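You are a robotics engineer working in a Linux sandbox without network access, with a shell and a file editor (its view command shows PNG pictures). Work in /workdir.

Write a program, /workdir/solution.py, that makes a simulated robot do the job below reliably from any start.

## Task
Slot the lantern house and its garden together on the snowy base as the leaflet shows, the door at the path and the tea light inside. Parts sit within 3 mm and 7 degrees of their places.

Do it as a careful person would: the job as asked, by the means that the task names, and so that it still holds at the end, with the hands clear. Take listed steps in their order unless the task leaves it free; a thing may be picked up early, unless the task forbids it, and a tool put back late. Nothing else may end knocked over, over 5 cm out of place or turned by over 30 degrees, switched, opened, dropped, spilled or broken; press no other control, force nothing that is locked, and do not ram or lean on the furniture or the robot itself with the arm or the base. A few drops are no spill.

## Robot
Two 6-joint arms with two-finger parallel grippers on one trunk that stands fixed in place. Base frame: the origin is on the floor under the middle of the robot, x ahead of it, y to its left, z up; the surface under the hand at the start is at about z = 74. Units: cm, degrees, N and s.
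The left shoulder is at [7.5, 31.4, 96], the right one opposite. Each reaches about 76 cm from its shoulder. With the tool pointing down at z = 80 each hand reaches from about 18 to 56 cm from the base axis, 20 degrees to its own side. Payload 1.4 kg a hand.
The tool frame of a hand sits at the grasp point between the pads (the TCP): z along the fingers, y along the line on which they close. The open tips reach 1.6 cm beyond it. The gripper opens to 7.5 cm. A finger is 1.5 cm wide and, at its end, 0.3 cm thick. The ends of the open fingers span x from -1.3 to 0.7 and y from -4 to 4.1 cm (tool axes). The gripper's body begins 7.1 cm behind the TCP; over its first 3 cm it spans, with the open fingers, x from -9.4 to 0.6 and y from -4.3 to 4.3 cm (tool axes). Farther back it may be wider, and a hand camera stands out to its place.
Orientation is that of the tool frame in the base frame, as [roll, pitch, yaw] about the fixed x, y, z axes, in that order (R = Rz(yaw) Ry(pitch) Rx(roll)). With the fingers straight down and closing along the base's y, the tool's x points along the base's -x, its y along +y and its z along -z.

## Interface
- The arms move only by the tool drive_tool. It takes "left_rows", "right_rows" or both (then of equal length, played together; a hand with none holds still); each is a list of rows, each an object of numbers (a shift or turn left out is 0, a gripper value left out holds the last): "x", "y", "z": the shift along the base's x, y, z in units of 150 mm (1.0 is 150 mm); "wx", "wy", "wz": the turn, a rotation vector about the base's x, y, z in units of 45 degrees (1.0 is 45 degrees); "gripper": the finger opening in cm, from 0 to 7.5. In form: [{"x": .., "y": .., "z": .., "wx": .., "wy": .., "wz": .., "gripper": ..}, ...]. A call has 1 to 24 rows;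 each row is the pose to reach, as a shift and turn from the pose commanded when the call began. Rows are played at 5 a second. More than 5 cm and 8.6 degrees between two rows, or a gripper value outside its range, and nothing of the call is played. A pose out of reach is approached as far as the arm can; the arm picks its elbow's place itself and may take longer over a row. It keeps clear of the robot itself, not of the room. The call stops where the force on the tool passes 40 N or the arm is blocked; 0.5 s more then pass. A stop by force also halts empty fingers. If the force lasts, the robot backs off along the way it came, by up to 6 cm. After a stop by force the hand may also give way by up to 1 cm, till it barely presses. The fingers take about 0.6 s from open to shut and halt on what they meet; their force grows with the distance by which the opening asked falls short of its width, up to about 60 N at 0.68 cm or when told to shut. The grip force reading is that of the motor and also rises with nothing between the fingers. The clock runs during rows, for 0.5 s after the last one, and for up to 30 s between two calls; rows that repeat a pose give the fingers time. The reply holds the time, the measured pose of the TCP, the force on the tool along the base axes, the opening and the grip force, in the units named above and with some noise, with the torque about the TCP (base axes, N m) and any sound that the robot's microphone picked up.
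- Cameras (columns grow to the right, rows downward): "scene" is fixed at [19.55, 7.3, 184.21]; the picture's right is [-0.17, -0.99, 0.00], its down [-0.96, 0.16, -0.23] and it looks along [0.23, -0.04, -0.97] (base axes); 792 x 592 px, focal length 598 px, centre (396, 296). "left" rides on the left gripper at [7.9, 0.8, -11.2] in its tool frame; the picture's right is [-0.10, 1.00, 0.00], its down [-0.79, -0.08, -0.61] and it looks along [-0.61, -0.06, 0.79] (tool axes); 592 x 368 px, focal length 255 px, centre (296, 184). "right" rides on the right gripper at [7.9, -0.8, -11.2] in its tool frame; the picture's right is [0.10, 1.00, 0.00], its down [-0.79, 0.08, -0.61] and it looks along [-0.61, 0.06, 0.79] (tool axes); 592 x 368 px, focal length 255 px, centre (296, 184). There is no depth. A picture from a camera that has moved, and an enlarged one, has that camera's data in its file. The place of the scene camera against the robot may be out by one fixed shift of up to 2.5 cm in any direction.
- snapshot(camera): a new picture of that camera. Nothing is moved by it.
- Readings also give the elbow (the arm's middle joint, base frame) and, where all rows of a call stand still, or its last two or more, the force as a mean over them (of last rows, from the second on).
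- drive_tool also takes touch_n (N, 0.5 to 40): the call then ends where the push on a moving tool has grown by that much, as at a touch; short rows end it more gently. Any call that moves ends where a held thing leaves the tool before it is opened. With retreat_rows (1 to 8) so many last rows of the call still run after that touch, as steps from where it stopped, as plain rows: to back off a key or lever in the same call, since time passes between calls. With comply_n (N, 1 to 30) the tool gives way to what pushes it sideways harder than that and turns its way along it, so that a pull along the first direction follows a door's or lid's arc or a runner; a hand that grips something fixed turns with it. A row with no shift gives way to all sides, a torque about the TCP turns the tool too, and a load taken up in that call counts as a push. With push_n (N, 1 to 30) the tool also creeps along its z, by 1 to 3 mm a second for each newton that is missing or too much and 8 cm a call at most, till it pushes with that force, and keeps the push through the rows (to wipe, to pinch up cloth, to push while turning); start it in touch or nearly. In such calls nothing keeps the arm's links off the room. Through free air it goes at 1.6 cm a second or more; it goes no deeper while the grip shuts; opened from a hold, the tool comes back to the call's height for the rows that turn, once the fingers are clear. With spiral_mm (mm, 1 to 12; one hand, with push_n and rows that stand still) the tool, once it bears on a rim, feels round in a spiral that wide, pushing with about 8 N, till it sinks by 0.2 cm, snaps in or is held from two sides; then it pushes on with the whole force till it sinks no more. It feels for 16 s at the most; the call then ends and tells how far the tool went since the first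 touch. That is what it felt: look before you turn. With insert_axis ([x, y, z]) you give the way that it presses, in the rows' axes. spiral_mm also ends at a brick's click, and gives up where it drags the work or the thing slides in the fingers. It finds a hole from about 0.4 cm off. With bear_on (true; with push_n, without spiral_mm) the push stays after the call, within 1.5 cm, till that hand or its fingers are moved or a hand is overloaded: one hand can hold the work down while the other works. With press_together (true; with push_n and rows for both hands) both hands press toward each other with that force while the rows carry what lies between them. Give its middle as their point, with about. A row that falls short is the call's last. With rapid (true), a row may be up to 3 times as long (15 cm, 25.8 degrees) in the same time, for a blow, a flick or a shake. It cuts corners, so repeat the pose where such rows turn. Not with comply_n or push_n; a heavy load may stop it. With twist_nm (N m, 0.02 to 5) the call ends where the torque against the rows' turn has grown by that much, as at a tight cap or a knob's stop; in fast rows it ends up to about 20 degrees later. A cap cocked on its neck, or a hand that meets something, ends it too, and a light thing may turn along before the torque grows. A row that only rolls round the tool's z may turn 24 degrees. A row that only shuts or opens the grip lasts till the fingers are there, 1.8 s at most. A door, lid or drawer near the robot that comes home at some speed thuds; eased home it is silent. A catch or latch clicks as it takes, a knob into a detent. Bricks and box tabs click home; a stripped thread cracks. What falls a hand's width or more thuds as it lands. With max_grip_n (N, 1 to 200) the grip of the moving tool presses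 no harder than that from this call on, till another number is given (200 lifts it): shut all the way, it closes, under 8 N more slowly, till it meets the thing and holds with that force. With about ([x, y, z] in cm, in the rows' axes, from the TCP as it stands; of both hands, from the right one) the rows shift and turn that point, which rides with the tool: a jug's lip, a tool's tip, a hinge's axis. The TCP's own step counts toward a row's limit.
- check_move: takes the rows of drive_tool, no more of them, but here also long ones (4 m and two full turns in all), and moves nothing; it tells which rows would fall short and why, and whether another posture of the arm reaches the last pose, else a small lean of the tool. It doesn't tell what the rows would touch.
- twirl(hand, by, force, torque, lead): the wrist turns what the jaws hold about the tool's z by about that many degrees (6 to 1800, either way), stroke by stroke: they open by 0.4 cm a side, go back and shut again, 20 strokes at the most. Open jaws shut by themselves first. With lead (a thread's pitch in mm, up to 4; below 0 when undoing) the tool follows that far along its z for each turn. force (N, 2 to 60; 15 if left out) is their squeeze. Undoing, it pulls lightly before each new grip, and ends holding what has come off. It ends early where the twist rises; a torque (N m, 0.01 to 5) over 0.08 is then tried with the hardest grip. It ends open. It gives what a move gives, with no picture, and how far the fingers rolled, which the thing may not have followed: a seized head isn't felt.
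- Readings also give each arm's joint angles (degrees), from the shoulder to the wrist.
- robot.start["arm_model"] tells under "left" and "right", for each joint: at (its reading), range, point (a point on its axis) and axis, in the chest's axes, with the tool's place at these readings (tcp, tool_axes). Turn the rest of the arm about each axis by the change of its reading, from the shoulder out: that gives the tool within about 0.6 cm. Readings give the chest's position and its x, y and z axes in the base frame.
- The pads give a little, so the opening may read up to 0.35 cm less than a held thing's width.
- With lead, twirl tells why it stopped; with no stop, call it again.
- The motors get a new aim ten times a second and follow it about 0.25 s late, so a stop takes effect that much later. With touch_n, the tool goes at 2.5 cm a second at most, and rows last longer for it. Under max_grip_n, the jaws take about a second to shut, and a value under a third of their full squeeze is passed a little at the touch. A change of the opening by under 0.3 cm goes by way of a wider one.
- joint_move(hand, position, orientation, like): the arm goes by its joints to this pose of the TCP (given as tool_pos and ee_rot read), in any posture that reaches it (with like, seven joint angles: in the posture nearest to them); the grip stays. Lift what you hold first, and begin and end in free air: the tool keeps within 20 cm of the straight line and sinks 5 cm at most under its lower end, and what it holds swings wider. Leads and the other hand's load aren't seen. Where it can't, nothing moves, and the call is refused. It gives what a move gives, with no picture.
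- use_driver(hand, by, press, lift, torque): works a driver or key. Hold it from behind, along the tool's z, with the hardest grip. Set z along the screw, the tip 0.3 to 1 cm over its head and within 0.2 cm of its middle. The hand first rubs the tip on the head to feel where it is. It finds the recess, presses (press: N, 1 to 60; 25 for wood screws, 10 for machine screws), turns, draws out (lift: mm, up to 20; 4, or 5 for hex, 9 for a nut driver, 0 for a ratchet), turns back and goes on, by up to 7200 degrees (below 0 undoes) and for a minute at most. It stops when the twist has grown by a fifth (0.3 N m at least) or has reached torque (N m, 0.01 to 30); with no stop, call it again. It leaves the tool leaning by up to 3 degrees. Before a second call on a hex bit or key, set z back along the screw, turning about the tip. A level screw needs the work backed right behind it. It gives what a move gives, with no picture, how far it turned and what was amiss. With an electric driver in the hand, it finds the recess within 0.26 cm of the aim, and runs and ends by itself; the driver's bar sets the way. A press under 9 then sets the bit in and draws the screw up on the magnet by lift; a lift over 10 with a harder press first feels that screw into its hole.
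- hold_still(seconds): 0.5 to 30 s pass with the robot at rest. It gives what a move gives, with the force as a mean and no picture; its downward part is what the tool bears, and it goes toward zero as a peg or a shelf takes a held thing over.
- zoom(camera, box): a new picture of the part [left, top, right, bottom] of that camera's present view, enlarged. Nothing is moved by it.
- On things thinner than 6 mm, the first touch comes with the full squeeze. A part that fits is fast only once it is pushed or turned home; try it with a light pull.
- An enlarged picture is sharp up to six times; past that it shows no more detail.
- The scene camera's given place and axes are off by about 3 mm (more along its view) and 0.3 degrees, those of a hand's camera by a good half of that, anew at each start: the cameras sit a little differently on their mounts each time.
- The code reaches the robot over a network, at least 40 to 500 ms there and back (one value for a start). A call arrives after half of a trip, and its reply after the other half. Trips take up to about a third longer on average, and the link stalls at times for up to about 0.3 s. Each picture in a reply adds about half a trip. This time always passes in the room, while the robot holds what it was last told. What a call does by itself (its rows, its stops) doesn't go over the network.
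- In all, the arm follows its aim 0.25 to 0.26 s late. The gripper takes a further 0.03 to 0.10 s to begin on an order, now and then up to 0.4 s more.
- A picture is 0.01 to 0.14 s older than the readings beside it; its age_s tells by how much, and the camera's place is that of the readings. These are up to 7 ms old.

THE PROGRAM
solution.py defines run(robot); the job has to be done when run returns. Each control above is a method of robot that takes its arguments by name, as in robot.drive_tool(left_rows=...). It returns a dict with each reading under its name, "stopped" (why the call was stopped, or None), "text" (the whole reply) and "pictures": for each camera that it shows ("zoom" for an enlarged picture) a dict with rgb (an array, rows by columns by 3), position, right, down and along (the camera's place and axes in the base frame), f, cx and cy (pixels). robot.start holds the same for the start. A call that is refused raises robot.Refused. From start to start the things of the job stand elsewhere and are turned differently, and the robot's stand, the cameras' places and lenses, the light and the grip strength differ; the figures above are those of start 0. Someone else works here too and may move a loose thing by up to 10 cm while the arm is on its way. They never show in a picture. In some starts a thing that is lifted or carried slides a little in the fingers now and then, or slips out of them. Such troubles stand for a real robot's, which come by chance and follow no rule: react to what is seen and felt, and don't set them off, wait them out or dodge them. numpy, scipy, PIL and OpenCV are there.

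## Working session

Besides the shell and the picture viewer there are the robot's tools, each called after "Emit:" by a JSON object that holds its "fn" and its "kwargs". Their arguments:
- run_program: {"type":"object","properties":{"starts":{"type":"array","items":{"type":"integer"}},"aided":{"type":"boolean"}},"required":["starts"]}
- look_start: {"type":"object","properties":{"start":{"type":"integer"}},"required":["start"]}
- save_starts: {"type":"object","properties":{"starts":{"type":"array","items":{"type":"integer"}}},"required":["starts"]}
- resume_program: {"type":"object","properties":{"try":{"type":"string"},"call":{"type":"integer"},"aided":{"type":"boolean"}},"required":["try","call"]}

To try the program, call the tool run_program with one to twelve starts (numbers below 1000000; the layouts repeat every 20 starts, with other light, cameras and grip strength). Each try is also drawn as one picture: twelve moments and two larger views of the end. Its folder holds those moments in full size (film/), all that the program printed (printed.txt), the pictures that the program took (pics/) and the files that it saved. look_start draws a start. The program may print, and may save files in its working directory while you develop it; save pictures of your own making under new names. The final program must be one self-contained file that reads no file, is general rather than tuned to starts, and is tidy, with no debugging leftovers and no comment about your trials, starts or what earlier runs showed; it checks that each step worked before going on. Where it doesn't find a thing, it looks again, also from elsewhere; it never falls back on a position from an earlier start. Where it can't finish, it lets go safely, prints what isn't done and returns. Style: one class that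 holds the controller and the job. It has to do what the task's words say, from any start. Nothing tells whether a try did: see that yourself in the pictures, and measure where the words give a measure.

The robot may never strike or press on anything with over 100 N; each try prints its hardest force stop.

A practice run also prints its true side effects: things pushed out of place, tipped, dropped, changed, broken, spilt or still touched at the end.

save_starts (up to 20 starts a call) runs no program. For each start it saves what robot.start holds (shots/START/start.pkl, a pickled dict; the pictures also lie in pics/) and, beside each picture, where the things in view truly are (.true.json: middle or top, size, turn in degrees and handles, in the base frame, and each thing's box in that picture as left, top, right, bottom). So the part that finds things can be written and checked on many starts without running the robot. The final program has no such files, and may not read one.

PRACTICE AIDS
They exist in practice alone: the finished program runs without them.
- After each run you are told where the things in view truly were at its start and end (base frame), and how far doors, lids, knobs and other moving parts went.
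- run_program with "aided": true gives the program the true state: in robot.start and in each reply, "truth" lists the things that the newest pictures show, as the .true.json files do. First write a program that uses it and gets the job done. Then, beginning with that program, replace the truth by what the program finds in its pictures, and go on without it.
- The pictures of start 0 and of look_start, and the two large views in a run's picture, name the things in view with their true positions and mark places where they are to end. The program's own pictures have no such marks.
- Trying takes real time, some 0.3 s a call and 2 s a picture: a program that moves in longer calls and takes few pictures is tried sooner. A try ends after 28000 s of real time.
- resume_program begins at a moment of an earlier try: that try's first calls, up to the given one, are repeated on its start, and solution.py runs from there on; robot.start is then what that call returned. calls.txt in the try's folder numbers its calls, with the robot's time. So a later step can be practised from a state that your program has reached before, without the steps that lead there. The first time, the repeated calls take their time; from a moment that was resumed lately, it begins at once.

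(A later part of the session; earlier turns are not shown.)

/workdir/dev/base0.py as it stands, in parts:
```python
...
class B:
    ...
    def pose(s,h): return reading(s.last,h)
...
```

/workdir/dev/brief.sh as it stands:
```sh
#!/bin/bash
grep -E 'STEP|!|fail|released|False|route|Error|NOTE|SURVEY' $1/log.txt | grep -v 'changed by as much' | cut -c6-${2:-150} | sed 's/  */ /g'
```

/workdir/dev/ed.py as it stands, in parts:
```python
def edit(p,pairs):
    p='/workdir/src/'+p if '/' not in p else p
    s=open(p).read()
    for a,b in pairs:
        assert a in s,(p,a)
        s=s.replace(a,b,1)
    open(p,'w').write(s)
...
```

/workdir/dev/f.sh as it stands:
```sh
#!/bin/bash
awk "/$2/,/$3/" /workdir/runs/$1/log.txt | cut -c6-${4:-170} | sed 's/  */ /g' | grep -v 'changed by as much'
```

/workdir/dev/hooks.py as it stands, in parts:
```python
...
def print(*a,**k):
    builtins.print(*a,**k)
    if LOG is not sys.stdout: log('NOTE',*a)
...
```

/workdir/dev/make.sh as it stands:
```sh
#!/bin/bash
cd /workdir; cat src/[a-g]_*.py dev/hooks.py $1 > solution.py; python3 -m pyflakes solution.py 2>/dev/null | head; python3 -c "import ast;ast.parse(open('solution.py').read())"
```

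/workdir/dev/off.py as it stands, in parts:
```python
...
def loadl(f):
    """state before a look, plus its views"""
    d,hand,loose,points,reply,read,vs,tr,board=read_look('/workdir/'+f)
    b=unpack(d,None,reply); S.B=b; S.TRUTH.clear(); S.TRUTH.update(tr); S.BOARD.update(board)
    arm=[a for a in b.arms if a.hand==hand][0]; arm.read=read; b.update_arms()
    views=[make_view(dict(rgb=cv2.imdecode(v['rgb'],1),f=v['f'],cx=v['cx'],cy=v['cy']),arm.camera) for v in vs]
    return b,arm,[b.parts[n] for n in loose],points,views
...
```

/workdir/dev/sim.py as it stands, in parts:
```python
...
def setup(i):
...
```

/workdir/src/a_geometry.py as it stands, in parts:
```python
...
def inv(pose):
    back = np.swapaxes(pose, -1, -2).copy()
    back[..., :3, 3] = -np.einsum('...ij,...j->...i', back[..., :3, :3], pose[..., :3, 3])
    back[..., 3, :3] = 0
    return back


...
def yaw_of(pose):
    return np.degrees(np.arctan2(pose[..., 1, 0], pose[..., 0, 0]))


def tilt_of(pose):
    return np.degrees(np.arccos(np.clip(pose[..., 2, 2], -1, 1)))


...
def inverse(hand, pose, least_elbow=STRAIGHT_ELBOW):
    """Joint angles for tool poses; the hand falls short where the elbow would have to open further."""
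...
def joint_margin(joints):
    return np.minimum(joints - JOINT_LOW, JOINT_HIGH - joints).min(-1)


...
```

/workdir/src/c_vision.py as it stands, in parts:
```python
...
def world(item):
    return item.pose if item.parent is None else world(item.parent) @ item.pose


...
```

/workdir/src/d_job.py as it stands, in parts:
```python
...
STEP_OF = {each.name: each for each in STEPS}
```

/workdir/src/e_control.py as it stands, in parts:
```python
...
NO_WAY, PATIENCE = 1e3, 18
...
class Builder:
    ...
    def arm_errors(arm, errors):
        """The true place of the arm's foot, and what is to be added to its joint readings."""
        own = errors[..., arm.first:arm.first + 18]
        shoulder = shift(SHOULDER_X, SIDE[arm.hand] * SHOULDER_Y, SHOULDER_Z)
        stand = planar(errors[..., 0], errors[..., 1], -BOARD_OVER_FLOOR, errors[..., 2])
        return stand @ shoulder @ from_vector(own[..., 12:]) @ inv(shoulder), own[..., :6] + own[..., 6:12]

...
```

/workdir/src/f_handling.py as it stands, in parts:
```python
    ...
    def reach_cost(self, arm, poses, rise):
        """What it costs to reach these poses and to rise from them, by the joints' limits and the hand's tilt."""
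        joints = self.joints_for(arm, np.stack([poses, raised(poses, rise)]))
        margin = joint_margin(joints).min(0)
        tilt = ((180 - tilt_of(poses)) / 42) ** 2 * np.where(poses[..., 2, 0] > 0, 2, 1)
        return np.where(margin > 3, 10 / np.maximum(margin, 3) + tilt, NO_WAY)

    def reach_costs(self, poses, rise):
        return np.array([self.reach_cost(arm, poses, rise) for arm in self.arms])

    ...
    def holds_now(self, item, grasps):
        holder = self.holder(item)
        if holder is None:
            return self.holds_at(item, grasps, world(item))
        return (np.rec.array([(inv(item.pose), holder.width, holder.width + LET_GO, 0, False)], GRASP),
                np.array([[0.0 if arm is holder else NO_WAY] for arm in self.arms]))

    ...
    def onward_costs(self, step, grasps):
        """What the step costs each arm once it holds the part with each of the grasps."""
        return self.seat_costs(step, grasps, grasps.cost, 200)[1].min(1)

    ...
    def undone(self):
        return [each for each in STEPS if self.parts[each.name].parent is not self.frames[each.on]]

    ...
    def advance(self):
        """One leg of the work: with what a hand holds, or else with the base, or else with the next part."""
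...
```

```bash
cd /workdir && cat src/f_handling.py | tail -n +251; cat src/g_run.py; cat dev/plan_all.py
```

```text
        self.play(arm, self.within_limits(arm, np.concatenate(way)))

    def feel_to(self, arm, goal, step=0.4):
        """Shifts the hand to the goal's place unless it touches something. Returns the distance left."""
        for _ in range(3):
            before = arm.tool.pose[:3, 3]
            stopped = self.move(arm, shift(*(goal[:3, 3] - before)) @ self.aim(arm), step, touch_n=TOUCH)
            left, moved = norm(arm.tool.pose[:3, 3] - [goal[:3, 3], before], axis=1)
            if left < 0.15 or stopped and moved < 0.15:
                break
        return left

    def touch_down(self, arm, depth):
        self.move(arm, raised(self.aim(arm), -depth), 0.2, touch_n=TOUCH)

    def rise(self, arm, height):
        self.move(arm, raised(self.aim(arm), height), 0.6)

    def grip(self, arm, item, grasp):
        """Brings the open fingers round the item, which may be in the other hand, and closes them on it."""
        giver, pick = self.holder(item), world(item) @ grasp.pose
        up = np.array([0, 0, 1]) - pick[2, 1] * pick[:3, 1]
        back = -pick[:3, 2] if giver or norm(up) < 0.7 else up / norm(up)
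        height = ((corners_of(item) - apply(pick, [(0, 0, FINGERTIP)])) @ back).max() + 0.8
        opening, firmness = grasp.width + WIDE if giver else grasp.opening, FULL_FORCE if item is self.base else GRIP_FORCE

        def over(distance):
            return shift(*back * distance) @ world(item) @ grasp.pose

        self.travel(arm, over(height + 5), alone=not giver)
        self.set_fingers(arm, opening)
        self.check(arm, [item], corners_of(item))
        self.travel(arm, over(height + 1), alone=not giver)
        self.move(arm, over(height))
        for _ in range(4):
            self.check(arm, [item], corners_of(item) if item is not self.base else apply(over(0), 3 * AROUND))
            miss = to_vector(inv(over(height)) @ arm.tool.pose)
            if abs(miss[1]) < 0.07 and norm(miss[:3]) < 0.2 and norm(miss[3:]) < 1.2:
                break
            self.settle(arm, over(height))
        if self.feel_to(arm, over(0)) < 0.35:
            if grasp.low:
                self.touch_down(arm, 0.5)
            self.look(arm, [item], apply(over(0), 3 * AROUND))
            self.set_fingers(arm, 0, firmness)
            if max(grasp.width - 0.45, 0.1) < arm.gap < grasp.width + 0.2:
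                pads = shift(z=1.2)
                slide = to_vector(inv(arm.tool.pose @ pads) @ over(0) @ pads) * [1, 0, 1, 0, 1, 0]
                item.pose, item.parent = tidy(pads @ from_vector(slide) @ inv(pads) @ inv(grasp.pose)), arm.tool
                arm.load, arm.width, arm.origin = item, grasp.width, arm.tool.pose
                return
            self.set_fingers(arm, opening)
        self.move(arm, over(height))
        item.lead = 0.0
        raise InterruptedError(f'the fingers missed the {item.name}')

    def take(self, arm, item, grasp):
        lift = 1.0 + (STEP_OF[item.name].entry if self.over_base(middle(item)[None])[0] else 1.0)
        self.grip(arm, item, grasp)
        if self.feel_to(arm, raised(arm.tool.pose, lift), 0.3) > 0.6:
            self.let_go(arm, None)
            raise InterruptedError(f'the {item.name} did not come free')

    def let_go(self, arm, parent):
        item, arm.load = arm.load, None
        item.parent, item.pose = parent, tidy(inv(world(parent)) @ world(item) if parent else world(item))
        self.set_fingers(arm, arm.width + LET_GO)
        self.rise(arm, max(corners_of(item)[:, 2].max() + 1.2 - apply(arm.tool.pose, [(0, 0, FINGERTIP)])[0, 2], 1.0))

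    def hand_over(self, way):
        giver, taker, item = way.arm, self.other(way.arm), way.arm.load
        self.travel(giver, way.goal @ inv(item.pose))
        self.check(giver, [item], corners_of(item))
        self.grip(taker, item, way.take)
        giver.load = None
        self.set_fingers(giver, giver.width + LET_GO)
        self.move(giver, self.aim(giver) @ shift(z=-6), 0.6)
        self.park(giver)

    def put(self, way):
        """Lines the held part up over its seat, lowers it home and lets it go."""
        arm, item, step, on = way.arm, way.arm.load, way.step, self.frames[way.step.on]
        seat, height, watcher = inv(world(on)) @ way.goal, step.entry + 0.45, self.other(arm)
        names = () if on is self.board else dict.fromkeys(('base', step.on, *step.supports))
        supports = [self.parts[name] for name in names]

        def over(level, offset=(0, 0)):
            return raised(world(on) @ seat @ shift(*offset), level) @ inv(item.pose)

        def scene():
            return np.vstack([corners_of(item), apply(world(on) @ seat, item.shape.corners)])

        self.travel(arm, over(height + 6))
        self.check(arm, supports + [item], scene())
        self.travel(arm, over(height + 1.5))
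        self.watch(watcher, item, raised(world(on) @ seat, height / 2))
        for offset in FUMBLES:
            self.move(arm, over(height + 0.5))
            for _ in range(5):
                self.check(arm, supports, scene())
                self.look(watcher, [item], scene())
                miss = to_vector(inv(over(height, offset) @ item.pose) @ world(item))
                if norm(miss[:2]) < 0.06 and abs(miss[2]) < 0.2 and norm(miss[3:]) < 1.0:
                    break
                self.settle(arm, over(height, offset))
            if self.feel_to(arm, over(0.25, offset)) < 0.2:
                self.feel_to(arm, over(-step.press, offset), 0.12)
            if arm.tool.pose[2, 3] - over(0)[2, 3] < 0.3:
                item.pose = inv(arm.tool.pose) @ world(on) @ seat
                self.let_go(arm, None if on is self.board else on)
                if on is self.board and not in_rack(item):
                    item.pose = settled(item)
                self.look(arm, supports + [item], corners_of(item))
                self.look(watcher, [item], corners_of(item))
                return
            self.rise(arm, over(height)[2, 3] - arm.tool.pose[2, 3])
        raise InterruptedError(f'the {item.name} did not go in')

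    def deliver(self, item, way):
        if not way.arm.load:
            self.take(way.arm, item, way.grasp)
        if way.step:
            self.put(way)
        else:
            self.hand_over(way)

    def carry_base(self, way):
        arm = way.arm
        self.grip(arm, self.base, way.grasp)
        start = world(self.base)
        self.rise(arm, 0.9)
        path = between(start, way.path[-1], row_shares(start, way.path[-1], 0.8, 3))
        self.play(arm, self.within_limits(arm, path @ inv(start) @ self.aim(arm)))
        self.touch_down(arm, 1.2)
        self.let_go(arm, None)
        self.level_base()
        self.rise(arm, 5)
        self.check(arm, [self.base], corners_of(self.base))

    def put_back(self, arm):
        """Lowers what the hand holds where it was taken, till it rests."""
        self.travel(arm, raised(arm.origin, 3))
        self.touch_down(arm, lowest(self.moving_bodies(arm, arm.tool.pose[None]))[0] - TABLE_Z)
        self.let_go(arm, None)

    # ---- the job

    def undone(self):
        return [each for each in STEPS if self.parts[each.name].parent is not self.frames[each.on]]

    def place_base(self):
        """Moves one thing out of the base's way, or the base to where both hands can work on it, if that is needed."""
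        way = self.plan_base()
        if way.asides:
            self.deliver(self.parts[way.asides[0].step.name], way.asides[0])
        elif way.arm:
            self.carry_base(way)
        else:
            self.base_placed = True

    def advance(self):
        """One leg of the work: with what a hand holds, or else with the base, or else with the next part."""
        held, undone = [STEP_OF[arm.load.name] for arm in self.arms if arm.load], self.undone()
        step, placing = (held + undone)[0], not (self.base_placed or held) and len(undone) == len(STEPS)
        item = self.parts[step.name]
        for needed in self.parts.values() if placing else (self.base, self.frames[step.on], item):
            if not needed.known:
                raise InterruptedError(f'the {needed.name} was not found')
        if placing:
            self.place_base()
            return
        way = self.plan_route(step) if step is undone[0] else self.plan_halt(item, self.holds_now(item, item.grasps))
        if way.cost >= NO_WAY:
            if not self.holder(item):
                lose(item)
            raise InterruptedError(f'no hand can bring the {item.name} to its place')
        self.deliver(item, way)
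        if way.step is step:
            item.placings += 1
            for each in STEPS:
                if each.name in (step.name, step.on):
                    self.review(each)

    def build(self):
        """Does the steps in their order. After any trouble, and at the end, it looks round before it goes on."""
        self.get_ready()
        tries, outlooks = Counter(), 4
        while outlooks or self.undone():
            tries[len(self.undone())] += 1
            if max(tries.values()) > PATIENCE:
                raise InterruptedError('there was no headway')
            try:
                if outlooks:
                    self.survey(outlooks)
                    outlooks = 0
                else:
                    self.advance()
                    outlooks = 0 if self.undone() else 4
            except InterruptedError as trouble:
                print(f'{trouble}; looking round')
                outlooks = max(outlooks, 2)

    def finish(self):
        """Sets down what a hand still holds, and takes both hands clear."""
        for arm in sorted(self.arms, key=lambda each: not each.load):
            try:
                if arm.load:
                    self.put_back(arm)
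                self.park(arm)
            except (InterruptedError, self.robot.Refused) as trouble:
                print(trouble)


def run(robot):
    builder = Builder(robot)
    try:
        builder.build()
    except (InterruptedError, robot.Refused) as trouble:
        print(f'Stopping: {trouble}')
    builder.finish()
    undone = [each.name for each in builder.undone()]
    print('Not in place: ' + ', '.join(undone) if undone else 'The lantern house and its garden are built.')
import sys; sys.path.insert(0,'/workdir')
from dev.sim import *
import time
def dry(b,out):
    def deliver(item,w):
        if w.step is None:
            out.append('{H%s%.0f}'%(w.arm.hand[0],w.cost)); t=b.other(w.arm); w.arm.load=None; t.load=item; t.width=w.take.width; item.parent=t.tool; item.pose=inv(w.take.pose); return
        out.append(('[%s %s%.0f]'%(item.name[:5],w.arm.hand[0],w.cost)) if w.step.on=='board' else '%s%.1f'%(w.arm.hand[0],w.cost))
        w.arm.load=None; item.parent=None; item.pose=w.goal; item.share=1
    def carry(w): b.base.pose=w.path[-1]; out.append('base %s (%d %d %d)'%(w.arm.hand[0],*b.base.pose[:2,3].round(),round(yaw_of(b.base.pose))))
    b.deliver=deliver; b.carry_base=carry
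if __name__=='__main__':
  S.LOG=open('/dev/null','w')
  for i in map(int,sys.argv[1:]):
    b=setup(i); t=time.time(); out=[]; dry(b,out)
    for k in range(25):
        if not b.undone(): break
        try: b.advance()
        except InterruptedError as e: out.append('NONE %s'%e); break
    print(i,*out,'%.0fs'%(time.time()-t),flush=True)
```

```bash
cd /workdir && cat dev/sim.py && cat src/a_geometry.py | sed -n 1,166p | grep -n -i "joint\|def inverse" | head -20; cat > /tmp/t17.py <<'E'
import sys; sys.path.insert(0,'/workdir')
from dev.plan_all import *
S.LOG=open('/dev/null','w')
b=setup(17); out=[]; dry(b,out)
for n in ('base','roof','chimney','tea light'):
    it=b.parts[n]; print(n,(inv(b.trunk.pose)@it.pose)[:3,3].round(1),round(tilt_of(it.pose)),round(yaw_of(it.pose)))
for k in range(25):
    if not b.undone(): break
    try: b.advance()
    except InterruptedError as e: out.append('NONE %s'%e); break
print(out)
it=b.parts['chimney']
for g in (it.grasps,it.all_grasps):
    h=b.holds_now(it,g); print('holds',h[1].min(1),(h[1]<NO_WAY).sum(1))
    print('reach',(b.reach_costs(it.pose@g.pose,3)<NO_WAY).sum(1))
print('onward',b.onward_costs(STEP_OF['chimney'],it.grasps).min(1))
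print((inv(b.trunk.pose)@world(b.base))[:3,3])
E
OMP_NUM_THREADS=1 python3 /tmp/t17.py | tail
```

```text
from dev.off import *
import json,glob
def truths(i):
    out={}
    for f in glob.glob('/workdir/shots/%d/pics/*.true.json'%i):
        d=json.load(open(f)); d=d if isinstance(d,list) else d.get('things',d)
        for t in d: out[(t['name'],tuple(np.round(t['centre'],0)))]=t
    return list(out.values())
class R:
    Refused=Exception
def setup(i):
    r=R(); r.start=pickle.load(open('/workdir/shots/%d/start.pkl'%i,'rb')); tr=truths(i); b=Builder(r)
    A=[];Bp=[]
    for t in tr:
        for k,n in (('door wall','door wall'),('window wall','window wall'),('snowman','snowman'),('picket fence','fence')):
            if t['name']==k: A.append(RACKS[n][:2]); Bp.append(t['centre'][:2]); yaw=t['yaw']+90
    g=[t for t in tr if t['name']=='gable wall']
    if len(g)==2: A.append((-9,-19.1)); Bp.append(np.mean([t['centre'][:2] for t in g],0)); yaw=g[0]['yaw']
    bd=[t for t in tr if 'board' in t['name']]
    if A: T=turn('z',yaw); P=shift(*(np.mean(Bp,0)-apply(T,[np.r_[np.mean(A,0),0]])[0,:2]),74.9)@T
    else: P=planar(*bd[0]['centre'][:2],74.9,bd[0]['yaw']+90); yaw=bd[0]['yaw']+90
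    st=inv(P); b.errors[:3]=st[0,3],st[1,3],yaw_of(st); b.update_arms(); b.boardpose=P
    for n,k in (('base','snowy base'),('tea light','battery tea light'),('roof','folded roof'),('chimney','chimney')):
        L=[t for t in tr if t['name']==k]; it=b.parts[n]
        if not L: continue
        t=L[0]; c=apply(st,[t['centre']])[0]; rest=it.rests[0]
        if n=='chimney' and t['tilt']>45: rest=it.rests[1]
        it.pose=lying(it,c[:2],t['yaw']-yaw,rest); it.known=it.seen=True
        if 3<t['tilt']<45:
            k=(abs(c[:2])-BOARD_HALF).argmax(); out=np.zeros(3); out[k]=np.sign(c[k]); m=middle(it)
            it.pose=shift(*c)@from_vector(np.r_[0,0,0,np.cross([0,0,1],out)*t['tilt']])@shift(*-m)@it.pose
    L=[t for t in tr if 'leaflet' in t['name']]
    if L: b.leaflet.pose=st@planar(*L[0]['centre'][:2],74,L[0]['yaw']+90)@shift(-9.6)
    else: b.leaflet.pose=shift(22,0,TABLE_Z)
    for a in b.arms: a.command=a.read=forward(a.hand,b.own_side(a,PARK)); a.parked=True
    b.update_arms(); return b
114:JOINT_LOW = np.array([-100, -40, 37, -60, 25, -118])
115:JOINT_HIGH = np.array([100, 110, 160, 88, 155, 118])
118:def forward(hand, joints):
119:    """Tool pose for joint angles (any leading shape)."""
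121:    swing, shoulder, elbow, pitch, lean, roll = np.moveaxis(np.asarray(joints, float), -1, 0)
128:def inverse(hand, pose, least_elbow=STRAIGHT_ELBOW):
129:    """Joint angles for tool poses; the hand falls short where the elbow would have to open further."""
148:def rows_through(hand, joints):
149:    """Tool poses on from the first of these joint angles through the others, near enough together to be rows."""
151:    for start, goal in zip(joints, joints[1:]):
159:def joint_margin(joints):
160:    return np.minimum(joints - JOINT_LOW, JOINT_HIGH - joints).min(-1)
roof [ 63.  -17.1  74.5] 6 -149
chimney [70.7  7.1 74. ] 0 134
tea light [64.  22.3 74.9] 0 33
['base l (-6 2 -45)', 'l3.2', 'l0.7', 'l0.7', 'l1.5', 'l2.6', 'r7.3', 'NONE no hand can bring the chimney to its place']
holds [1002.75 2000.  ] [0 0]
reach [4 0]
holds [1002.75 2000.  ] [0 0]
reach [4 0]
onward [0.55 4.39]
[47.06 14.2  77.1 ]
```

```bash
cd /workdir && sed -n 105,166p src/a_geometry.py; cat dev/hooks.py
```

```text
# ------------------------------------------------------------------------------------- the arms

SIDE = {'left': 1, 'right': -1}
SHOULDER_X, SHOULDER_Y, SHOULDER_Z, SHOULDER_OUT = 6.0, 30.0, 96.0, 2.0
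UPPER_ARM, FOREARM, WRIST, STRAIGHT_ELBOW = 26.4, 25.225, 7.4, 13.78
ARM_REACH = 45.0
WRIST_TO_TCP = shift(4.4, 0, 16.63)
FINGERTIP = 1.6
FINGERS_DOWN = turn('y', 180)
JOINT_LOW = np.array([-100, -40, 37, -60, 25, -118])
JOINT_HIGH = np.array([100, 110, 160, 88, 155, 118])


def forward(hand, joints):
    """Tool pose for joint angles (any leading shape)."""
    side = SIDE[hand]
    swing, shoulder, elbow, pitch, lean, roll = np.moveaxis(np.asarray(joints, float), -1, 0)
    return (shift(SHOULDER_X, side * SHOULDER_Y, SHOULDER_Z) @ turn('z', -side * swing) @ shift(SHOULDER_OUT)
            @ turn('y', shoulder) @ shift(z=UPPER_ARM) @ turn('y', elbow - STRAIGHT_ELBOW) @ shift(z=FOREARM)
            @ turn('y', pitch + STRAIGHT_ELBOW - 180) @ shift(z=-WRIST) @ turn('x', side * (lean - 90))
            @ turn('z', side * roll) @ FINGERS_DOWN @ WRIST_TO_TCP)


def inverse(hand, pose, least_elbow=STRAIGHT_ELBOW):
    """Joint angles for tool poses; the hand falls short where the elbow would have to open further."""
    side = SIDE[hand]
    wrist = pose @ inv(WRIST_TO_TCP) @ FINGERS_DOWN
    x, y, z = np.moveaxis(wrist[..., :3, 3] - [SHOULDER_X, side * SHOULDER_Y, SHOULDER_Z], -1, 0)
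    swing = np.degrees(np.arctan2(y, x))
    local = turn('z', -swing) @ wrist
    out = np.arctan2(-local[..., 0, 2], local[..., 2, 2])
    lean = np.degrees(np.arcsin(np.clip(-local[..., 1, 2], -1, 1)))
    roll = np.degrees(np.arctan2(local[..., 1, 0], local[..., 1, 1]))
    reach, rise = np.hypot(x, y) - SHOULDER_OUT - WRIST * np.sin(out), z + WRIST * np.cos(out)
    cos = (reach ** 2 + rise ** 2 - UPPER_ARM ** 2 - FOREARM ** 2) / (2 * UPPER_ARM * FOREARM)
    bend = np.maximum(np.arccos(np.clip(cos, -1, 1)), np.radians(least_elbow - STRAIGHT_ELBOW))
    shoulder = 90 - np.degrees(np.arctan2(rise, reach)
                               + np.arctan2(FOREARM * np.sin(bend), UPPER_ARM + FOREARM * np.cos(bend)))
    elbow = STRAIGHT_ELBOW + np.degrees(bend)
    return np.stack([-side * swing, shoulder, elbow, 180 - np.degrees(out) - shoulder - elbow,
                     90 + side * lean, side * roll], -1)


def rows_through(hand, joints):
    """Tool poses on from the first of these joint angles through the others, near enough together to be rows."""
    rows = []
    for start, goal in zip(joints, joints[1:]):
        fine = forward(hand, np.linspace(start, goal, 21))
        distance, angle = apart(fine[:-1], fine[1:])
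        count = int(np.ceil(max(20 * distance.max() / 3.0, 20 * angle.max() / 7.5, abs(goal - start)[:3].max() / 4, 0.1)))
        rows.append(np.linspace(start, goal, count + 1)[1:])
    return forward(hand, np.vstack(rows))


def joint_margin(joints):
    return np.minimum(joints - JOINT_LOW, JOINT_HIGH - joints).min(-1)


def hand_pose(x, y, z, heading=0.0, tilt=0.0):
    """A tool pose whose camera looks along the heading, with the fingers tilted that way."""
    return planar(x, y, z, heading) @ turn('y', -tilt) @ FINGERS_DOWN


# ---- dev hooks
import time, pickle, json, os, traceback
np.set_printoptions(precision=2,suppress=True,linewidth=220)
TRUTH={}
class Tap:
    def __init__(s,r): s.r=r; s.start=r.start; s.Refused=r.Refused; s.n=0; s.pics=0; s.note(r.start)
    def note(s,rep):
        if rep.get('truth'):
            seen={}
            for t in rep['truth']: seen.setdefault(t['name'],[]).append(t)
            TRUTH.update(seen)
        if 'clock' in rep: s.clock=rep['clock']
    def __getattr__(s,k):
        f=getattr(s.r,k)
        def g(**kw):
            rep=f(**kw); s.n+=1; s.pics+=k in('snapshot','zoom'); s.note(rep)
            if k=='drive_tool':
                extra=[l for l in rep['text'].split('\n') if l.strip() and not l.startswith(('left_','right_','chest','clock')) and 'joints allow' not in l]
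                if extra: log('   !',' | '.join(extra).replace('; the commanded pose is now the measured one','')[:150])
            return rep
        return g
LOG=open('log.txt','w'); T0=time.time(); TAP=None
import builtins
def log(*a): builtins.print('%4.0f c%d'%(time.time()-T0,TAP.n if TAP else 0),*a,file=LOG,flush=True)
def overlay(view,things,wanted,k=1,spacing=5):
    s=edge_samples(view,things,wanted,spacing)
    im=cv2.resize(np.clip(view.rgb,0,255).astype(np.uint8),None,fx=k,fy=k,interpolation=cv2.INTER_CUBIC)
    if len(s.owner):
        off,mer=edge_peaks(view,s,4); good=((mer>0.25)&(abs(off)<1+np.hypot(.7,.012*view.f/s.depth)[:,None])).any(1)
        for p,g in zip(s.pixels,good): cv2.circle(im,tuple(int(v) for v in np.round((p*k-0.5)*16)),14,(0,255,0) if g else (255,0,255),-1,cv2.LINE_AA,4)
    return im
def dump(b,views,tag,extra=()):
    th=b.things()+[e for e in extra if not e.known]; want=[t for t in th if t is not b.trunk and 'hand' not in t.name]
    im=np.hstack([overlay(v,th,want,1.5) for v in views])
    cv2.imwrite('o%03d_%s.jpg'%(TAP.n,tag.replace(' ','_')),im[...,::-1],[1,88])
def state(b,views,tag):
    d={k:v for k,v in vars(b).items() if k not in('robot','reply')}; d['reply']={k:v for k,v in b.reply.items() if k not in('pictures',)}
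    vs=[Record(camera=v.camera,f=v.f,centre=v.centre,rgb=v.rgb.astype(np.uint8)) for v in views]
    import gzip; pickle.dump((d,vs,dict(TRUTH)),gzip.open('s%03d_%s.pk'%(TAP.n,tag.replace(' ','_')),'wb',1))
def pack(b):
    nm=lambda p:None if p is None else p.name
    return dict(placed=getattr(b,'base_placed',None),errors=b.errors.copy(),doubt=b.doubt.copy(),leaflet=(b.leaflet.pose,b.leaflet.share,b.leaflet.amount),
        arms=[dict(skew=a.skew,command=a.command,read=a.read,mount=a.mount,cam=a.camera.pose,load=nm(a.load),origin=getattr(a,'origin',None),width=a.width,parked=a.parked) for a in b.arms],
        parts={n:dict(pose=i.pose,parent=nm(i.parent),known=i.known,seen=getattr(i,'seen',i.known or i.flat),lead=i.lead,share=i.share,amount=i.amount) for n,i in b.parts.items()})
def unpack(st,robot,reply):
    b=Builder.__new__(Builder)
    fake=Record(start=dict(reply,pictures={h:dict(position=[0,0,0],right=[1,0,0],down=[0,1,0],along=[0,0,1]) for h in SIDE}))
    Builder.__init__(b,fake); b.robot=robot; b.errors,b.doubt=st['errors'],st['doubt']; b.leaflet.pose,b.leaflet.share,b.leaflet.amount=st['leaflet']
    frames={**b.frames,**{a.tool.name:a.tool for a in b.arms},None:None}
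    for a,d in zip(b.arms,st['arms']):
        a.command,a.read,a.mount,a.camera.pose,a.load,a.width,a.parked=d['command'],d['read'],d['mount'],d['cam'],frames[d['load']],d['width'],d['parked']
    for n,d in st['parts'].items():
        i=b.parts[n]; i.pose,i.parent,i.known,i.lead,i.share,i.amount=d['pose'],frames[d['parent']],d['known'],d['lead'],d['share'],d['amount']
        i.seen=d.get('seen',i.known or i.flat)
    b.base_placed=st['placed'] if st.get('placed') is not None else b.parts['tea light'].parent is not None
    for a,d in zip(b.arms,st['arms']): a.origin=d.get('origin'); a.skew=d.get('skew',np.eye(4))
    b.update_arms(); return b
def read_look(f):
    import gzip
    pre,reply,read,vs,tr,board=pickle.load(gzip.open(f)); d,hand,loose,points=pickle.loads(pre)
    if 'trunk' in d: d=pack(Record(**d))
    return d,hand,loose,points,reply,read,vs,tr,board
def resume(robot,f):
    global TAP,B
    d,hand,loose,points,reply,read,vs,tr,board=read_look('/workdir/runs/'+f)
    TRUTH.update(tr); BOARD.update(board); TAP=Tap(robot); TAP.n=int(f[-6:-3])-len(vs); B=unpack(d,TAP,reply)
    arm=[a for a in B.arms if a.hand==hand][0]; B.look(arm,[B.parts[n] for n in loose],points); return B,arm
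def shot(arm,tag,zoom=None):
    p=TAP.snapshot(camera=arm.hand)['pictures'][arm.hand]
    if zoom is not None: p=TAP.zoom(camera=arm.hand,box=zoom)['pictures']['zoom']
    cv2.imwrite('x%03d_%s.png'%(TAP.n,tag),np.asarray(p['rgb'])[...,::-1])
KEY={'base':'snowy base','tea light':'battery tea light','roof':'folded roof','fence':'picket fence','gable':'gable wall','tabbed half':'tabbed tree half','pointed half':'pointed tree half','leaflet':'lantern house leaflet'}
BOARD={}
def truth_frame(robot):
    tr=robot.start.get('truth')
    if not tr: return
    g=lambda n:[t for t in tr if n in t['name']]
    if g('door') and len(g('gable'))==2:
        d=np.array(g('door')[0]['centre'][:2]); m=np.mean([t['centre'][:2] for t in g('gable')],0); v=d-m; yaw=np.degrees(np.arctan2(v[1],v[0])-np.arctan2(40.6,-3))
        BOARD['pose']=planar(*(d+m)/2,74.9,yaw)@shift(10.5,-1.2); return
    if not g('board'): return
    b=g('board')[0]; yaw=b['yaw']+90
    if g('door') and len(g('gable'))==2:
        v=np.array(g('door')[0]['centre'][:2])-np.mean([t['centre'][:2] for t in g('gable')],0); yaw=np.degrees(np.arctan2(v[1],v[0])-np.arctan2(40.6,-3))
    BOARD['pose']=planar(*b['centre'][:2],74.9,yaw)
def versus(item):
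    if not BOARD: return ''
    n=item.name.replace('first ','').replace('second ',''); L=TRUTH.get(KEY.get(n,n),[])
    if not L: return 'no truth'
    c=middle(item); P=apply(inv(BOARD['pose']),[t['centre'] for t in L]); i=norm(P-c,axis=1).argmin(); t=L[i]
    return 'err %s yaw %.1f/%.1f tilt %.1f/%s'%(c-P[i],yaw_of(world(item)),wrap(t['yaw']-yaw_of(BOARD['pose'])),tilt_of(world(item)),t['tilt'])
def patch(name,after):
    f=getattr(Builder,name)
    def g(self,*a,**k):
        t=time.time(); r=f(self,*a,**k); after(self,r,time.time()-t,*a,**k); return r
    setattr(Builder,name,g)
_look=Builder.look; VIEWS=[]
patch('picture',lambda s,r,t,*a:VIEWS.__setitem__(slice(None),[r])); patch('close_up',lambda s,r,t,*a:VIEWS.append(r))
def look(self,arm,loose,points=None):
    t=time.time(); p=arm.tool.pose.copy(); before=[world(i) for i in loose]
    if SAVE: pre=pickle.dumps((pack(self),arm.hand,[i.name for i in loose],points))
    r=_look(self,arm,loose,points)
    log('  look',arm.hand,r is not None,to_vector(inv(p)@arm.tool.pose),'board %.2f/%d'%(self.board.share,self.board.amount))
    for i,w in zip(loose,before):
        if i.amount>5: log('      ',i.name,'%.2f/%d'%(i.share,i.amount),to_vector(inv(w)@world(i)),versus(i))
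    if SAVE:
        import gzip; pickle.dump((pre,{k:v for k,v in self.reply.items() if k!='pictures'},arm.read,[dict(f=v.f,cx=v.centre[0],cy=v.centre[1],rgb=cv2.imencode('.png',v.rgb.astype(np.uint8),[16,1])[1]) for v in VIEWS],dict(TRUTH),BOARD),gzip.open('l%03d.pk'%TAP.n,'wb',1))
    return r
Builder.look=look
_rec=recognise
def recognise(views,things,item,poses,rise,rock):
    t=time.time()
    _rec(views,things,item,poses,rise,rock); log('  recognise',item.name,len(poses),middle(item),'%.2f/%d'%(item.share,item.amount),versus(item),'%.1fs'%(time.time()-t))
_tw=compare_twin
def compare_twin(view,things,item):
    _tw(view,things,item); log('  twin',item.name,'lead %.0f %.2f/%d'%(item.lead,item.share,item.amount),versus(item))
patch('fit_camera',lambda s,r,t,arm:log('camera',arm.hand,to_vector(arm.camera.pose@inv(arm.mount)),np.array([f.share for f in arm.fingers])))
SAVE=True
import builtins
def print(*a,**k):
    builtins.print(*a,**k)
    if LOG is not sys.stdout: log('NOTE',*a)
import sys
def before(name,first):
    f=getattr(Builder,name)
    def g(self,*a,**k): first(self,*a,**k); return f(self,*a,**k)
    setattr(Builder,name,g)
gv=lambda g:to_vector(g.pose@shift(z=FINGERTIP)@FINGERS_DOWN)
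before('deliver',lambda s,item,w:log('STEP',item.name,w.step.on if w.step else 'HANDOVER',w.arm.hand,'%.1f'%w.cost,gv(w.grasp),'w %.1f'%w.grasp.width,*(() if w.step and w.step.on!='board' else (to_vector(w.goal),)),*(() if w.step else (gv(w.take),))))
before('carry_base',lambda s,w:log('STEP base',w.arm.hand,to_vector(w.path[0]),to_vector(w.path[-1])))
before('settle',lambda s,arm,goal:log('  hover',to_vector(inv(goal)@arm.tool.pose)))
before('survey',lambda s,*a:log('SURVEY',*a))
patch('feel_to',lambda s,r,t,arm,goal,*a:log('  feel left %.2f'%r,'F',s.reply[arm.hand+'_force']))
patch('set_fingers',lambda s,r,t,arm,o,*a:o==0 and log('  closed gap %.2f'%arm.gap))
patch('plan_route',lambda s,r,t,st:(t>5 or r.cost>=NO_WAY) and log('  route',st.name,'%.1f'%r.cost,'%.0fs'%t))
def _rv(s,r,t,st):
    it=s.parts[st.name]; d=to_vector(inv(world(s.frames[st.on])@st.seats)@world(it))
    log('  released',st.name,d[norm(d,axis=1).argmin()],'%.2f/%d'%(it.share,it.amount),'SITS' if it.parent else 'not seated')
patch('review',_rv)
def _init(s,r,t,robot):
    global B; B=s
patch('__init__',_init)
_run=run
def run(robot):
    global TAP
    truth_frame(robot); TAP=Tap(robot)
    try: _run(TAP)
    except Exception: log(traceback.format_exc()); print('EXC')
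    final(B)
def go_on(b,outlooks=0):
    b.get_ready=lambda:None
    if not outlooks:
        sv=b.survey
        def once(*a): b.survey=sv
        b.survey=once
    try: b.build()
    except InterruptedError as e: print('Stopping',e)
    b.finish(); print('undone',[e.name for e in b.undone()]); final(b)
def final(b):
    B0=TRUTH.get('snowy base')
    if not B0: return
    P=planar(*B0[0]['centre'][:2],B0[0]['centre'][2]+0.9,B0[0]['yaw'])
    for st in STEPS:
        it=b.parts[st.name]; n=st.name.replace('first ','').replace('second ',''); L=TRUTH.get(KEY.get(n,n),[])
        seat=(ROOF_SEAT if st.on=='roof' else np.eye(4))@st.seats[0]; c=apply(seat,[(it.shape.low+it.shape.high)/2])[0]
        if not L: continue
        Q=apply(inv(P),[t['centre'] for t in L])-c; i=norm(Q,axis=1).argmin()
        log('FINAL',st.name,Q[i],'yaw %.0f tilt %s'%(wrap(L[i]['yaw']-B0[0]['yaw']-yaw_of(seat)),L[i]['tilt']))
```

```bash
cd /workdir && bash dev/brief.sh runs/023_start69 150 | head -60
```

```text
c10 SURVEY 4
c14 released roof [-21.17 -3.28 -6.4 0.35 -0.09 12.46] 0.94/240 not seated
c16 released chimney [-32.81 -10.89 -3.93 -0.49 0.73 53.21] 0.97/105 not seated
c18 released tea light [ 5.5 26.99 -2.17 -0.26 0.23 -3.36] 0.84/96 not seated
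c27 STEP chimney board left 2.7 [ 0. 0. 2.3 0. -30. 0. ] w 2.6 [12. 21. 0. 0. 0. 0.]
c79 STEP base left [ 8.6 1.42 2.2 -0. -0. 87.81] [ -8. -2. 2.2 -0. -0. 105. ]
c107 STEP base left [ -8.89 -1.06 2.2 0. -0. 105.68] [ -8. 0. 2.2 -0. 0. 135. ]
c133 STEP tea light base left 3.9 [ 0.25 -0.07 0.99 -5.24 -39.77 -14.38] w 3.6
c187 released tea light [ 0.02 -0.07 0. 0.1 -1.62 1.62] 0.53/79 SITS
c187 STEP door wall base left 0.8 [ 0. 0. 4.6 0. -10. 0. ] w 0.3
c232 released door wall [-0.03 0. -0. 0.14 -0.07 -0.15] 0.86/405 SITS
c232 STEP window wall base left 0.8 [ 0. 0. 4.6 0. -10. 0. ] w 0.3
c280 released window wall [ 0.06 0. -0. -0.09 -0.12 -0.15] 0.75/359 SITS
c280 STEP first gable base right 1.2 [ 0. 0. 7. 0. -20. 0.] w 0.3
c333 released first gable [-0.01 -0. 0.04 -0.31 0.1 0.21] 0.66/162 SITS
c333 STEP second gable base right 1.1 [ 0. 0. 7. 0. -20. 0.] w 0.3
c375 released second gable [ 0.07 -0. -0.01 0.18 -0.33 0.22] 0.68/241 SITS
c375 STEP roof base right 4.8 [ -1.6 0. 5.6 -23.51 -23.51 -87.75] w 5.1
c433 released roof [ 0.1 -0.07 0. -0.16 0.03 0.02] 0.81/418 SITS
c433 STEP chimney roof left 3.1 [ 0. 0. 2.3 0. -30. 0. ] w 2.6
c458 NOTE the fingers missed the chimney; looking round
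c458 SURVEY 2
c467 STEP chimney roof left 3.2 [ 0. 0. 2.3 0. -30. 0. ] w 2.6
c482 look left False [-0.47 -0.05 -0.28 0.05 -0.82 -0.05] board 0.34/434
c482 NOTE the left camera did not find its bearings; looking round
c482 SURVEY 2
c489 route chimney 1000.0 13s
c489 NOTE no hand can bring the chimney to its place; looking round
c489 SURVEY 2
c495 route chimney 1000.0 9s
c495 NOTE no hand can bring the chimney to its place; looking round
c495 SURVEY 2
c501 route chimney 1000.0 12s
c501 NOTE no hand can bring the chimney to its place; looking round
c501 SURVEY 2
c507 route chimney 1000.0 16s
c507 NOTE no hand can bring the chimney to its place; looking round
c507 SURVEY 2
c513 route chimney 1000.0 11s
c513 NOTE no hand can bring the chimney to its place; looking round
c513 SURVEY 2
c519 route chimney 1000.0 8s
c519 NOTE no hand can bring the chimney to its place; looking round
c519 SURVEY 2
c525 route chimney 1000.0 5s
c525 NOTE no hand can bring the chimney to its place; looking round
c525 SURVEY 2
c533 NOTE Stopping: there was no headway
c534 NOTE Not in place: chimney, first tabbed half, second tabbed half, first pointed half, second pointed half, snowman, fence
```

```bash
cd /workdir && bash dev/f.sh 023_start69 "c433 STEP" "c467 STEP" 170 | head -50; cat > /tmp/t69.py <<'E'
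import sys; sys.path.insert(0,'/workdir')
from dev.off import *
import glob
for f in sorted(glob.glob('/workdir/runs/023_start69/l4[345]*.pk')):
    b,arm,loose,points,views=loadl(f)
    print(f[-7:],arm.hand,'cmd',inverse(arm.hand,arm.command).round(1),'read',inverse(arm.hand,arm.read).round(1),'off',b.arm_errors(arm,b.errors)[1].round(1))
E
OMP_NUM_THREADS=1 python3 /tmp/t69.py | tail -20
```

```text
c433 STEP chimney roof left 3.1 [ 0. 0. 2.3 0. -30. 0. ] w 2.6
c440 look left True [ 0.05 -0.08 0.68 0.12 -0.06 0.01] board 0.67/525
c440 chimney 0.64/153 [1.93 0. 0.15 1.27 0.32 0.58] err [ 2.05 -0.02 -0.03] yaw -0.6/0.5 tilt 1.9/0
c444 look left True [-0.25 -0.06 -0.49 0.48 -0.27 0.04] board 0.63/554
c444 chimney 0.58/217 [-0.4 -0.06 0.27 -0.23 1.42 0.27] err [ 1.71 -0.08 0.25] yaw -0.3/0.5 tilt 3.3/0
c444 hover [ 2.33 0.2 -0.65 0.35 0.99 0.64]
c447 look left True [ 0.28 0.09 0.34 -0.35 0.45 -0.06] board 0.62/470
c447 chimney 0.52/180 [ 0.35 0.09 -0.28 0.26 -0.29 0.73] err [ 2.04 -0. -0.05] yaw 0.4/0.5 tilt 3.1/0
c447 hover [ 1.86 0.07 -0.99 0.06 0.11 0.35]
c450 look left True [ 0.09 -0.09 0.05 -0.06 0.1 0.02] board 0.62/485
c450 chimney 0.54/180 [ 0.04 0. -0.08 0.03 0.52 0.09] err [ 2.09 -0. -0.13] yaw 0.5/0.5 tilt 3.6/0
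c450 hover [ 2.1 0.05 -0.74 0.11 -0.23 0.16]
c453 look left True [ 0.34 -0.04 -0.18 0.17 0.56 0.04] board 0.65/604
c453 chimney 0.62/184 [-1. 0.03 -0.18 -0.08 0.85 -0.3 ] err [ 1.11 0.02 -0.25] yaw 0.2/0.5 tilt 4.4/0
c453 hover [ 2.16 0.02 -0.18 -0.05 0.37 -0.02]
c457 feel left 1.02 F [2.5, -0.6, -2.2]
c458 NOTE the fingers missed the chimney; looking round
c458 SURVEY 2
c462 look left True [-0.08 0.16 0.2 -0.28 -0.01 -0.22] board 0.86/393
c462 base 0.89/66 [ 0.03 0.05 0. -0. 0. -0.02] err [-0.03 -0.02 0.05] yaw 135.0/135.5 tilt 0.0/0
c462 chimney 0.72/18 [-0.35 0.02 -0.15 -0.07 -0.41 -0.02] err [ 0.74 0.05 -0.37] yaw 0.2/0.5 tilt 4.0/0
c463 twin chimney lead 16 0.86/92 err [ 0.32 0.03 -0.23] yaw 0.5/0.5 tilt 0.5/0
c467 look right True [-0.11 -0.03 -0.04 -0.1 -0.39 0.04] board 0.84/287
c467 base 0.84/55 [-0.03 0.06 0. -0. -0. 0.07] err [-0.05 -0.08 0.05] yaw 135.0/135.5 tilt 0.0/0
c467 STEP chimney roof left 3.2 [ 0. 0. 2.3 0. -30. 0. ] w 2.6Traceback (most recent call last):
  File "/tmp/t69.py", line 5, in <module>
    b,arm,loose,points,views=loadl(f)
                             ~~~~~^^^
  File "/workdir/dev/off.py", line 13, in loadl
    d,hand,loose,points,reply,read,vs,tr,board=read_look('/workdir/'+f)
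                                               ~~~~~~~~~^^^^^^^^^^^^^^^
  File "/workdir/solution.py", line 2045, in read_look
    pre,reply,read,vs,tr,board=pickle.load(gzip.open(f)); d,hand,loose,points=pickle.loads(pre)
                                           ~~~~~~~~~^^^
    binary_file = GzipFile(filename, gz_mode, compresslevel)
    fileobj = self.myfileobj = builtins.open(filename, mode or 'rb')
                               ~~~~~~~~~~~~~^^^^^^^^^^^^^^^^^^^^^^^^
FileNotFoundError: [Errno 2] No such file or directory: '/workdir//workdir/runs/023_start69/l431.pk'
```

```bash
cd /workdir && sed -i "s#glob.glob('/workdir/runs#glob.glob('runs#" /tmp/t69.py; OMP_NUM_THREADS=1 python3 /tmp/t69.py | tail -20; cat dev/v.py; python3 dev/v.py runs/023_start69/l440.pk runs/023_start69/l447.pk | tail
```

```text
import sys; sys.path.insert(0,'/workdir')
from dev.off import *
ims=[]
for f in sys.argv[1:]:
    b,arm,loose,points,views=loadl(f)
    it=iter(views); b.picture=lambda a:next(it); b.close_up=lambda *a:next(it)
    import time; t=time.time()
    S._look(b,arm,loose,points); print(f,[(i.name,round(i.share,2),to_vector(i.pose)) for i in loose],time.time()-t)
    th=b.things(); want=[t for t in th if t is not b.trunk and 'hand' not in t.name]
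    ims.append(np.hstack([overlay(views[0],th,want,1.3)[:478,:769],cv2.resize(overlay(views[-1],th,want,1.3),(769,478))]))
cv2.imwrite('/tmp/m.png',np.vstack(ims)[...,::-1])
runs/023_start69/l440.pk [('chimney', np.float64(0.92), array([11.94, 21.05,  0.09, -0.62,  1.59, -0.76]))] 3.544649362564087
runs/023_start69/l447.pk [('chimney', np.float64(0.63), array([14.1 , 21.05,  0.04,  0.05, -0.27, -0.02]))] 3.5413076877593994
```

```bash
cd /workdir && OMP_NUM_THREADS=1 python3 /tmp/t69.py 2>&1| tail -20; cat /tmp/t69.py | head; cat dev/off.py
```

```text
import sys; sys.path.insert(0,'/workdir')
from dev.off import *
import glob
for f in sorted(glob.glob('runs/023_start69/l4[345]*.pk')):
    b,arm,loose,points,views=loadl(f)
    print(f[-7:],arm.hand,'cmd',inverse(arm.hand,arm.command).round(1),'read',inverse(arm.hand,arm.read).round(1),'off',b.arm_errors(arm,b.errors)[1].round(1))
import sys,gzip,pickle,os; sys.path.insert(0,'/workdir'); os.chdir('/tmp')
import solution as S
from solution import *
class Fake: n=0
S.TAP=Fake(); S.SAVE=False; S.LOG=sys.stdout
def load(f):
    d,vs,tr=pickle.load(gzip.open('/workdir/'+f)); b=Builder.__new__(Builder); vars(b).update(d); S.B=b; S.TRUTH.clear(); S.TRUTH.update(tr)
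    views=[make_view(dict(rgb=v.rgb,f=v.f,cx=v.centre[0],cy=v.centre[1]),v.camera) for v in vs]
    return b,views
def armof(b,views): return [a for a in b.arms if a.camera is views[0].camera][0]
def loadl(f):
    """state before a look, plus its views"""
    d,hand,loose,points,reply,read,vs,tr,board=read_look('/workdir/'+f)
    b=unpack(d,None,reply); S.B=b; S.TRUTH.clear(); S.TRUTH.update(tr); S.BOARD.update(board)
    arm=[a for a in b.arms if a.hand==hand][0]; arm.read=read; b.update_arms()
    views=[make_view(dict(rgb=cv2.imdecode(v['rgb'],1),f=v['f'],cx=v['cx'],cy=v['cy']),arm.camera) for v in vs]
    return b,arm,[b.parts[n] for n in loose],points,views
def show(b,views,out,k=1.5,want=None):
    th=b.things(); want=want or [t for t in th if t is not b.trunk and 'hand' not in t.name]
    cv2.imwrite(out,np.hstack([overlay(v,th,want,k) for v in views])[...,::-1])
```

```bash
cd /workdir && sed -i "s#glob.glob('runs/023_start69/l4\[345\]\*.pk')#glob.glob('runs/023_start69/l4[345]*.pk',root_dir='/workdir')#" /tmp/t69.py; OMP_NUM_THREADS=1 python3 /tmp/t69.py 2>&1| tail -20
```

```text
l431.pk right cmd [41.8 36.6 73.9 36.4 85.2 -2.8] read [42.  36.3 74.9 35.7 85.4 -2.8] off [-4.5  0.1 -0.8  3.8  2.  -2.2]
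l433.pk left cmd [-12.4   9.2 100.4  55.1  47.8 -56.3] read [-12.3   8.2 100.8  56.3  49.6 -56.6] off [ 4.9  1.4 -1.3 -4.2  1.4 -4.6]
l440.pk left cmd [-1.5 68.3 28.  60.  88.2  5.6] read [-1.6 70.1 24.3 64.5 88.3  5.5] off [ 4.8  1.1 -1.3 -4.   1.3 -4.8]
l444.pk left cmd [-0.8 73.8 28.  55.  89.9  6.2] read [-0.9 74.9 25.4 58.6 89.8  5.9] off [ 4.8  1.3 -1.1 -4.5  1.4 -4.8]
l447.pk left cmd [-0.7 73.8 28.  54.  90.4  6.9] read [-0.7 76.2 22.2 59.3 90.5  6.8] off [ 4.7  1.2 -1.2 -4.1  1.  -4.9]
l450.pk left cmd [-0.7 74.2 28.  53.5 90.4  7.2] read [-0.7 76.5 22.4 58.9 90.5  7.1] off [ 4.7  1.3 -1.1 -4.1  1.2 -4.8]
l453.pk left cmd [-0.8 74.2 28.  53.7 90.5  7.4] read [-0.7 75.5 25.6 57.5 90.5  7.1] off [ 4.8  1.3 -1.1 -4.1  1.2 -4.8]
```

```bash
cd /workdir && cat > /tmp/e2.py <<'E'
import sys; sys.path.insert(0,'/workdir')
from dev.ed import *
edit('src/a_geometry.py',[("JOINT_LOW = np.array([-100, -40, 37,","JOINT_LOW = np.array([-100, -40, 25,")])
edit('src/f_handling.py',[("""        margin = joint_margin(joints).min(0)
""","""        margin, stretch = joint_margin(joints).min(0), np.maximum(44 - joints[..., 2].min(0), 0) / 2
"""),("10 / np.maximum(margin, 3) + tilt, NO_WAY)","10 / np.maximum(margin, 3) + stretch + tilt, NO_WAY)")])
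E
cat dev/ed.py | head -20; python3 /tmp/e2.py; bash dev/make.sh; export OMP_NUM_THREADS=1; bash dev/pa.sh | cut -c1-220 | tail -24
```

```text
def edit(p,pairs):
    p='/workdir/src/'+p if '/' not in p else p
    s=open(p).read()
    for a,b in pairs:
        assert a in s,(p,a)
        s=s.replace(a,b,1)
    open(p,'w').write(s)
def block(p,a,b,new):
    p='/workdir/src/'+p if '/' not in p else p
    s=open(p).read(); i=s.index(a); j=s.index(b,i) if b else len(s)
    open(p,'w').write(s[:i]+new+s[j:])
0 base l (-8 -2 135) [tea l l9] l2.7 l0.6 l0.6 r1.1 r1.1 l2.9 [chimn r8] l2.6 l0.9 l1.1 r3.3 r4.1 l0.9 l0.8 17s
1 base r (-8 -2 135) l3.8 l0.7 l0.6 r0.8 r0.8 r1.0 l1.1 l2.0 l1.1 r2.1 r2.4 l0.8 l0.7 14s
2 base l (-4 0 135) l2.0 l0.9 l0.7 r0.8 r0.8 r1.1 r1.3 l0.8 l1.1 r2.1 r3.0 l0.9 l0.7 16s
3 base l (0 -6 -15) l2.3 l2.4 l0.9 l0.9 l1.2 r1.6 r1.2 l1.2 l0.8 r2.2 r2.9 l0.7 l0.5 12s
4 base l (-8 0 120) l2.5 l0.7 l0.6 r1.0 r1.1 r1.3 l1.1 l0.8 l1.0 r2.3 r4.2 l0.8 l0.8 14s
5 base l (-8 -2 -90) l5.4 l0.7 l0.8 l1.2 r1.1 r1.6 r1.6 l1.2 l0.9 r5.8 r2.2 l0.9 l0.7 13s
6 [roof r1] base l (-6 -4 -15) l2.1 l0.8 l0.6 l0.9 r1.2 r1.7 l4.0 l1.2 l0.8 r2.4 r3.6 l0.7 l0.6 22s
7 base l (-8 -2 90) l2.0 l0.8 l0.6 l0.8 l0.9 r4.3 r1.0 l0.6 l1.0 r2.1 l3.0 l0.6 l0.6 16s
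8 base l (-6 2 -120) l3.9 l0.6 l0.6 l0.8 l0.8 r2.9 l1.1 l0.6 l0.6 l3.8 l2.2 l0.6 l0.6 15s
9 [chimn l3] base l (-8 -2 135) l3.1 l0.7 l0.7 r1.2 r1.0 r5.2 l2.4 l2.3 l1.1 r3.7 r3.9 l4.1 l2.2 16s
10 base l (-6 0 75) l2.1 l0.9 l0.6 l0.7 l0.8 r0.9 [chimn r3] l0.8 l0.5 l0.6 r2.0 l2.8 l0.6 l0.5 15s
11 l2.0 l0.8 l0.6 l0.8 l0.9 r0.9 r1.1 l0.7 l1.1 l4.8 r2.2 l0.6 l0.5 7s
12 l2.0 l0.9 l0.7 r0.9 r0.8 r0.8 [chimn r10] r6.5 l2.1 l1.0 r2.4 r2.4 l0.7 l0.6 10s
13 base r (-6 2 120) l3.0 l0.7 l0.6 r1.0 r1.0 r1.5 l0.9 l2.1 l1.0 r2.4 r4.1 l1.2 l1.2 14s
14 base l (-8 0 135) l3.4 l0.7 l0.6 r0.8 r0.8 r1.9 [chimn r8] r6.5 l0.9 l1.1 r2.1 r2.5 l0.9 l0.7 16s
15 base l (-6 -2 -75) l2.0 l0.9 l0.7 l0.9 r1.0 r1.1 l0.9 l1.1 l0.7 r4.1 r2.2 l0.6 l0.5 17s
16 l2.2 l0.7 l0.7 l1.2 r1.0 r1.1 l2.5 l0.9 l1.1 r5.1 r2.3 l0.7 l0.6 7s
17 base l (-8 0 75) [chimn l12] l3.0 l0.6 l0.6 l1.1 l1.7 [roof r4] r2.2 r2.7 l0.8 l0.8 r3.8 l5.7 l7.5 l3.5 31s
18 [chimn r1] base l (-8 -2 135) l2.5 l0.7 l0.7 r0.9 r0.8 r1.3 r1.2 l2.8 l1.0 r2.3 r3.3 l1.1 l1.2 21s
19 base l (2 -6 -30) l1.9 l1.9 l0.9 l1.0 r1.3 r1.3 l0.9 l1.2 l1.2 r2.4 r2.7 l0.7 l0.6 15s
```

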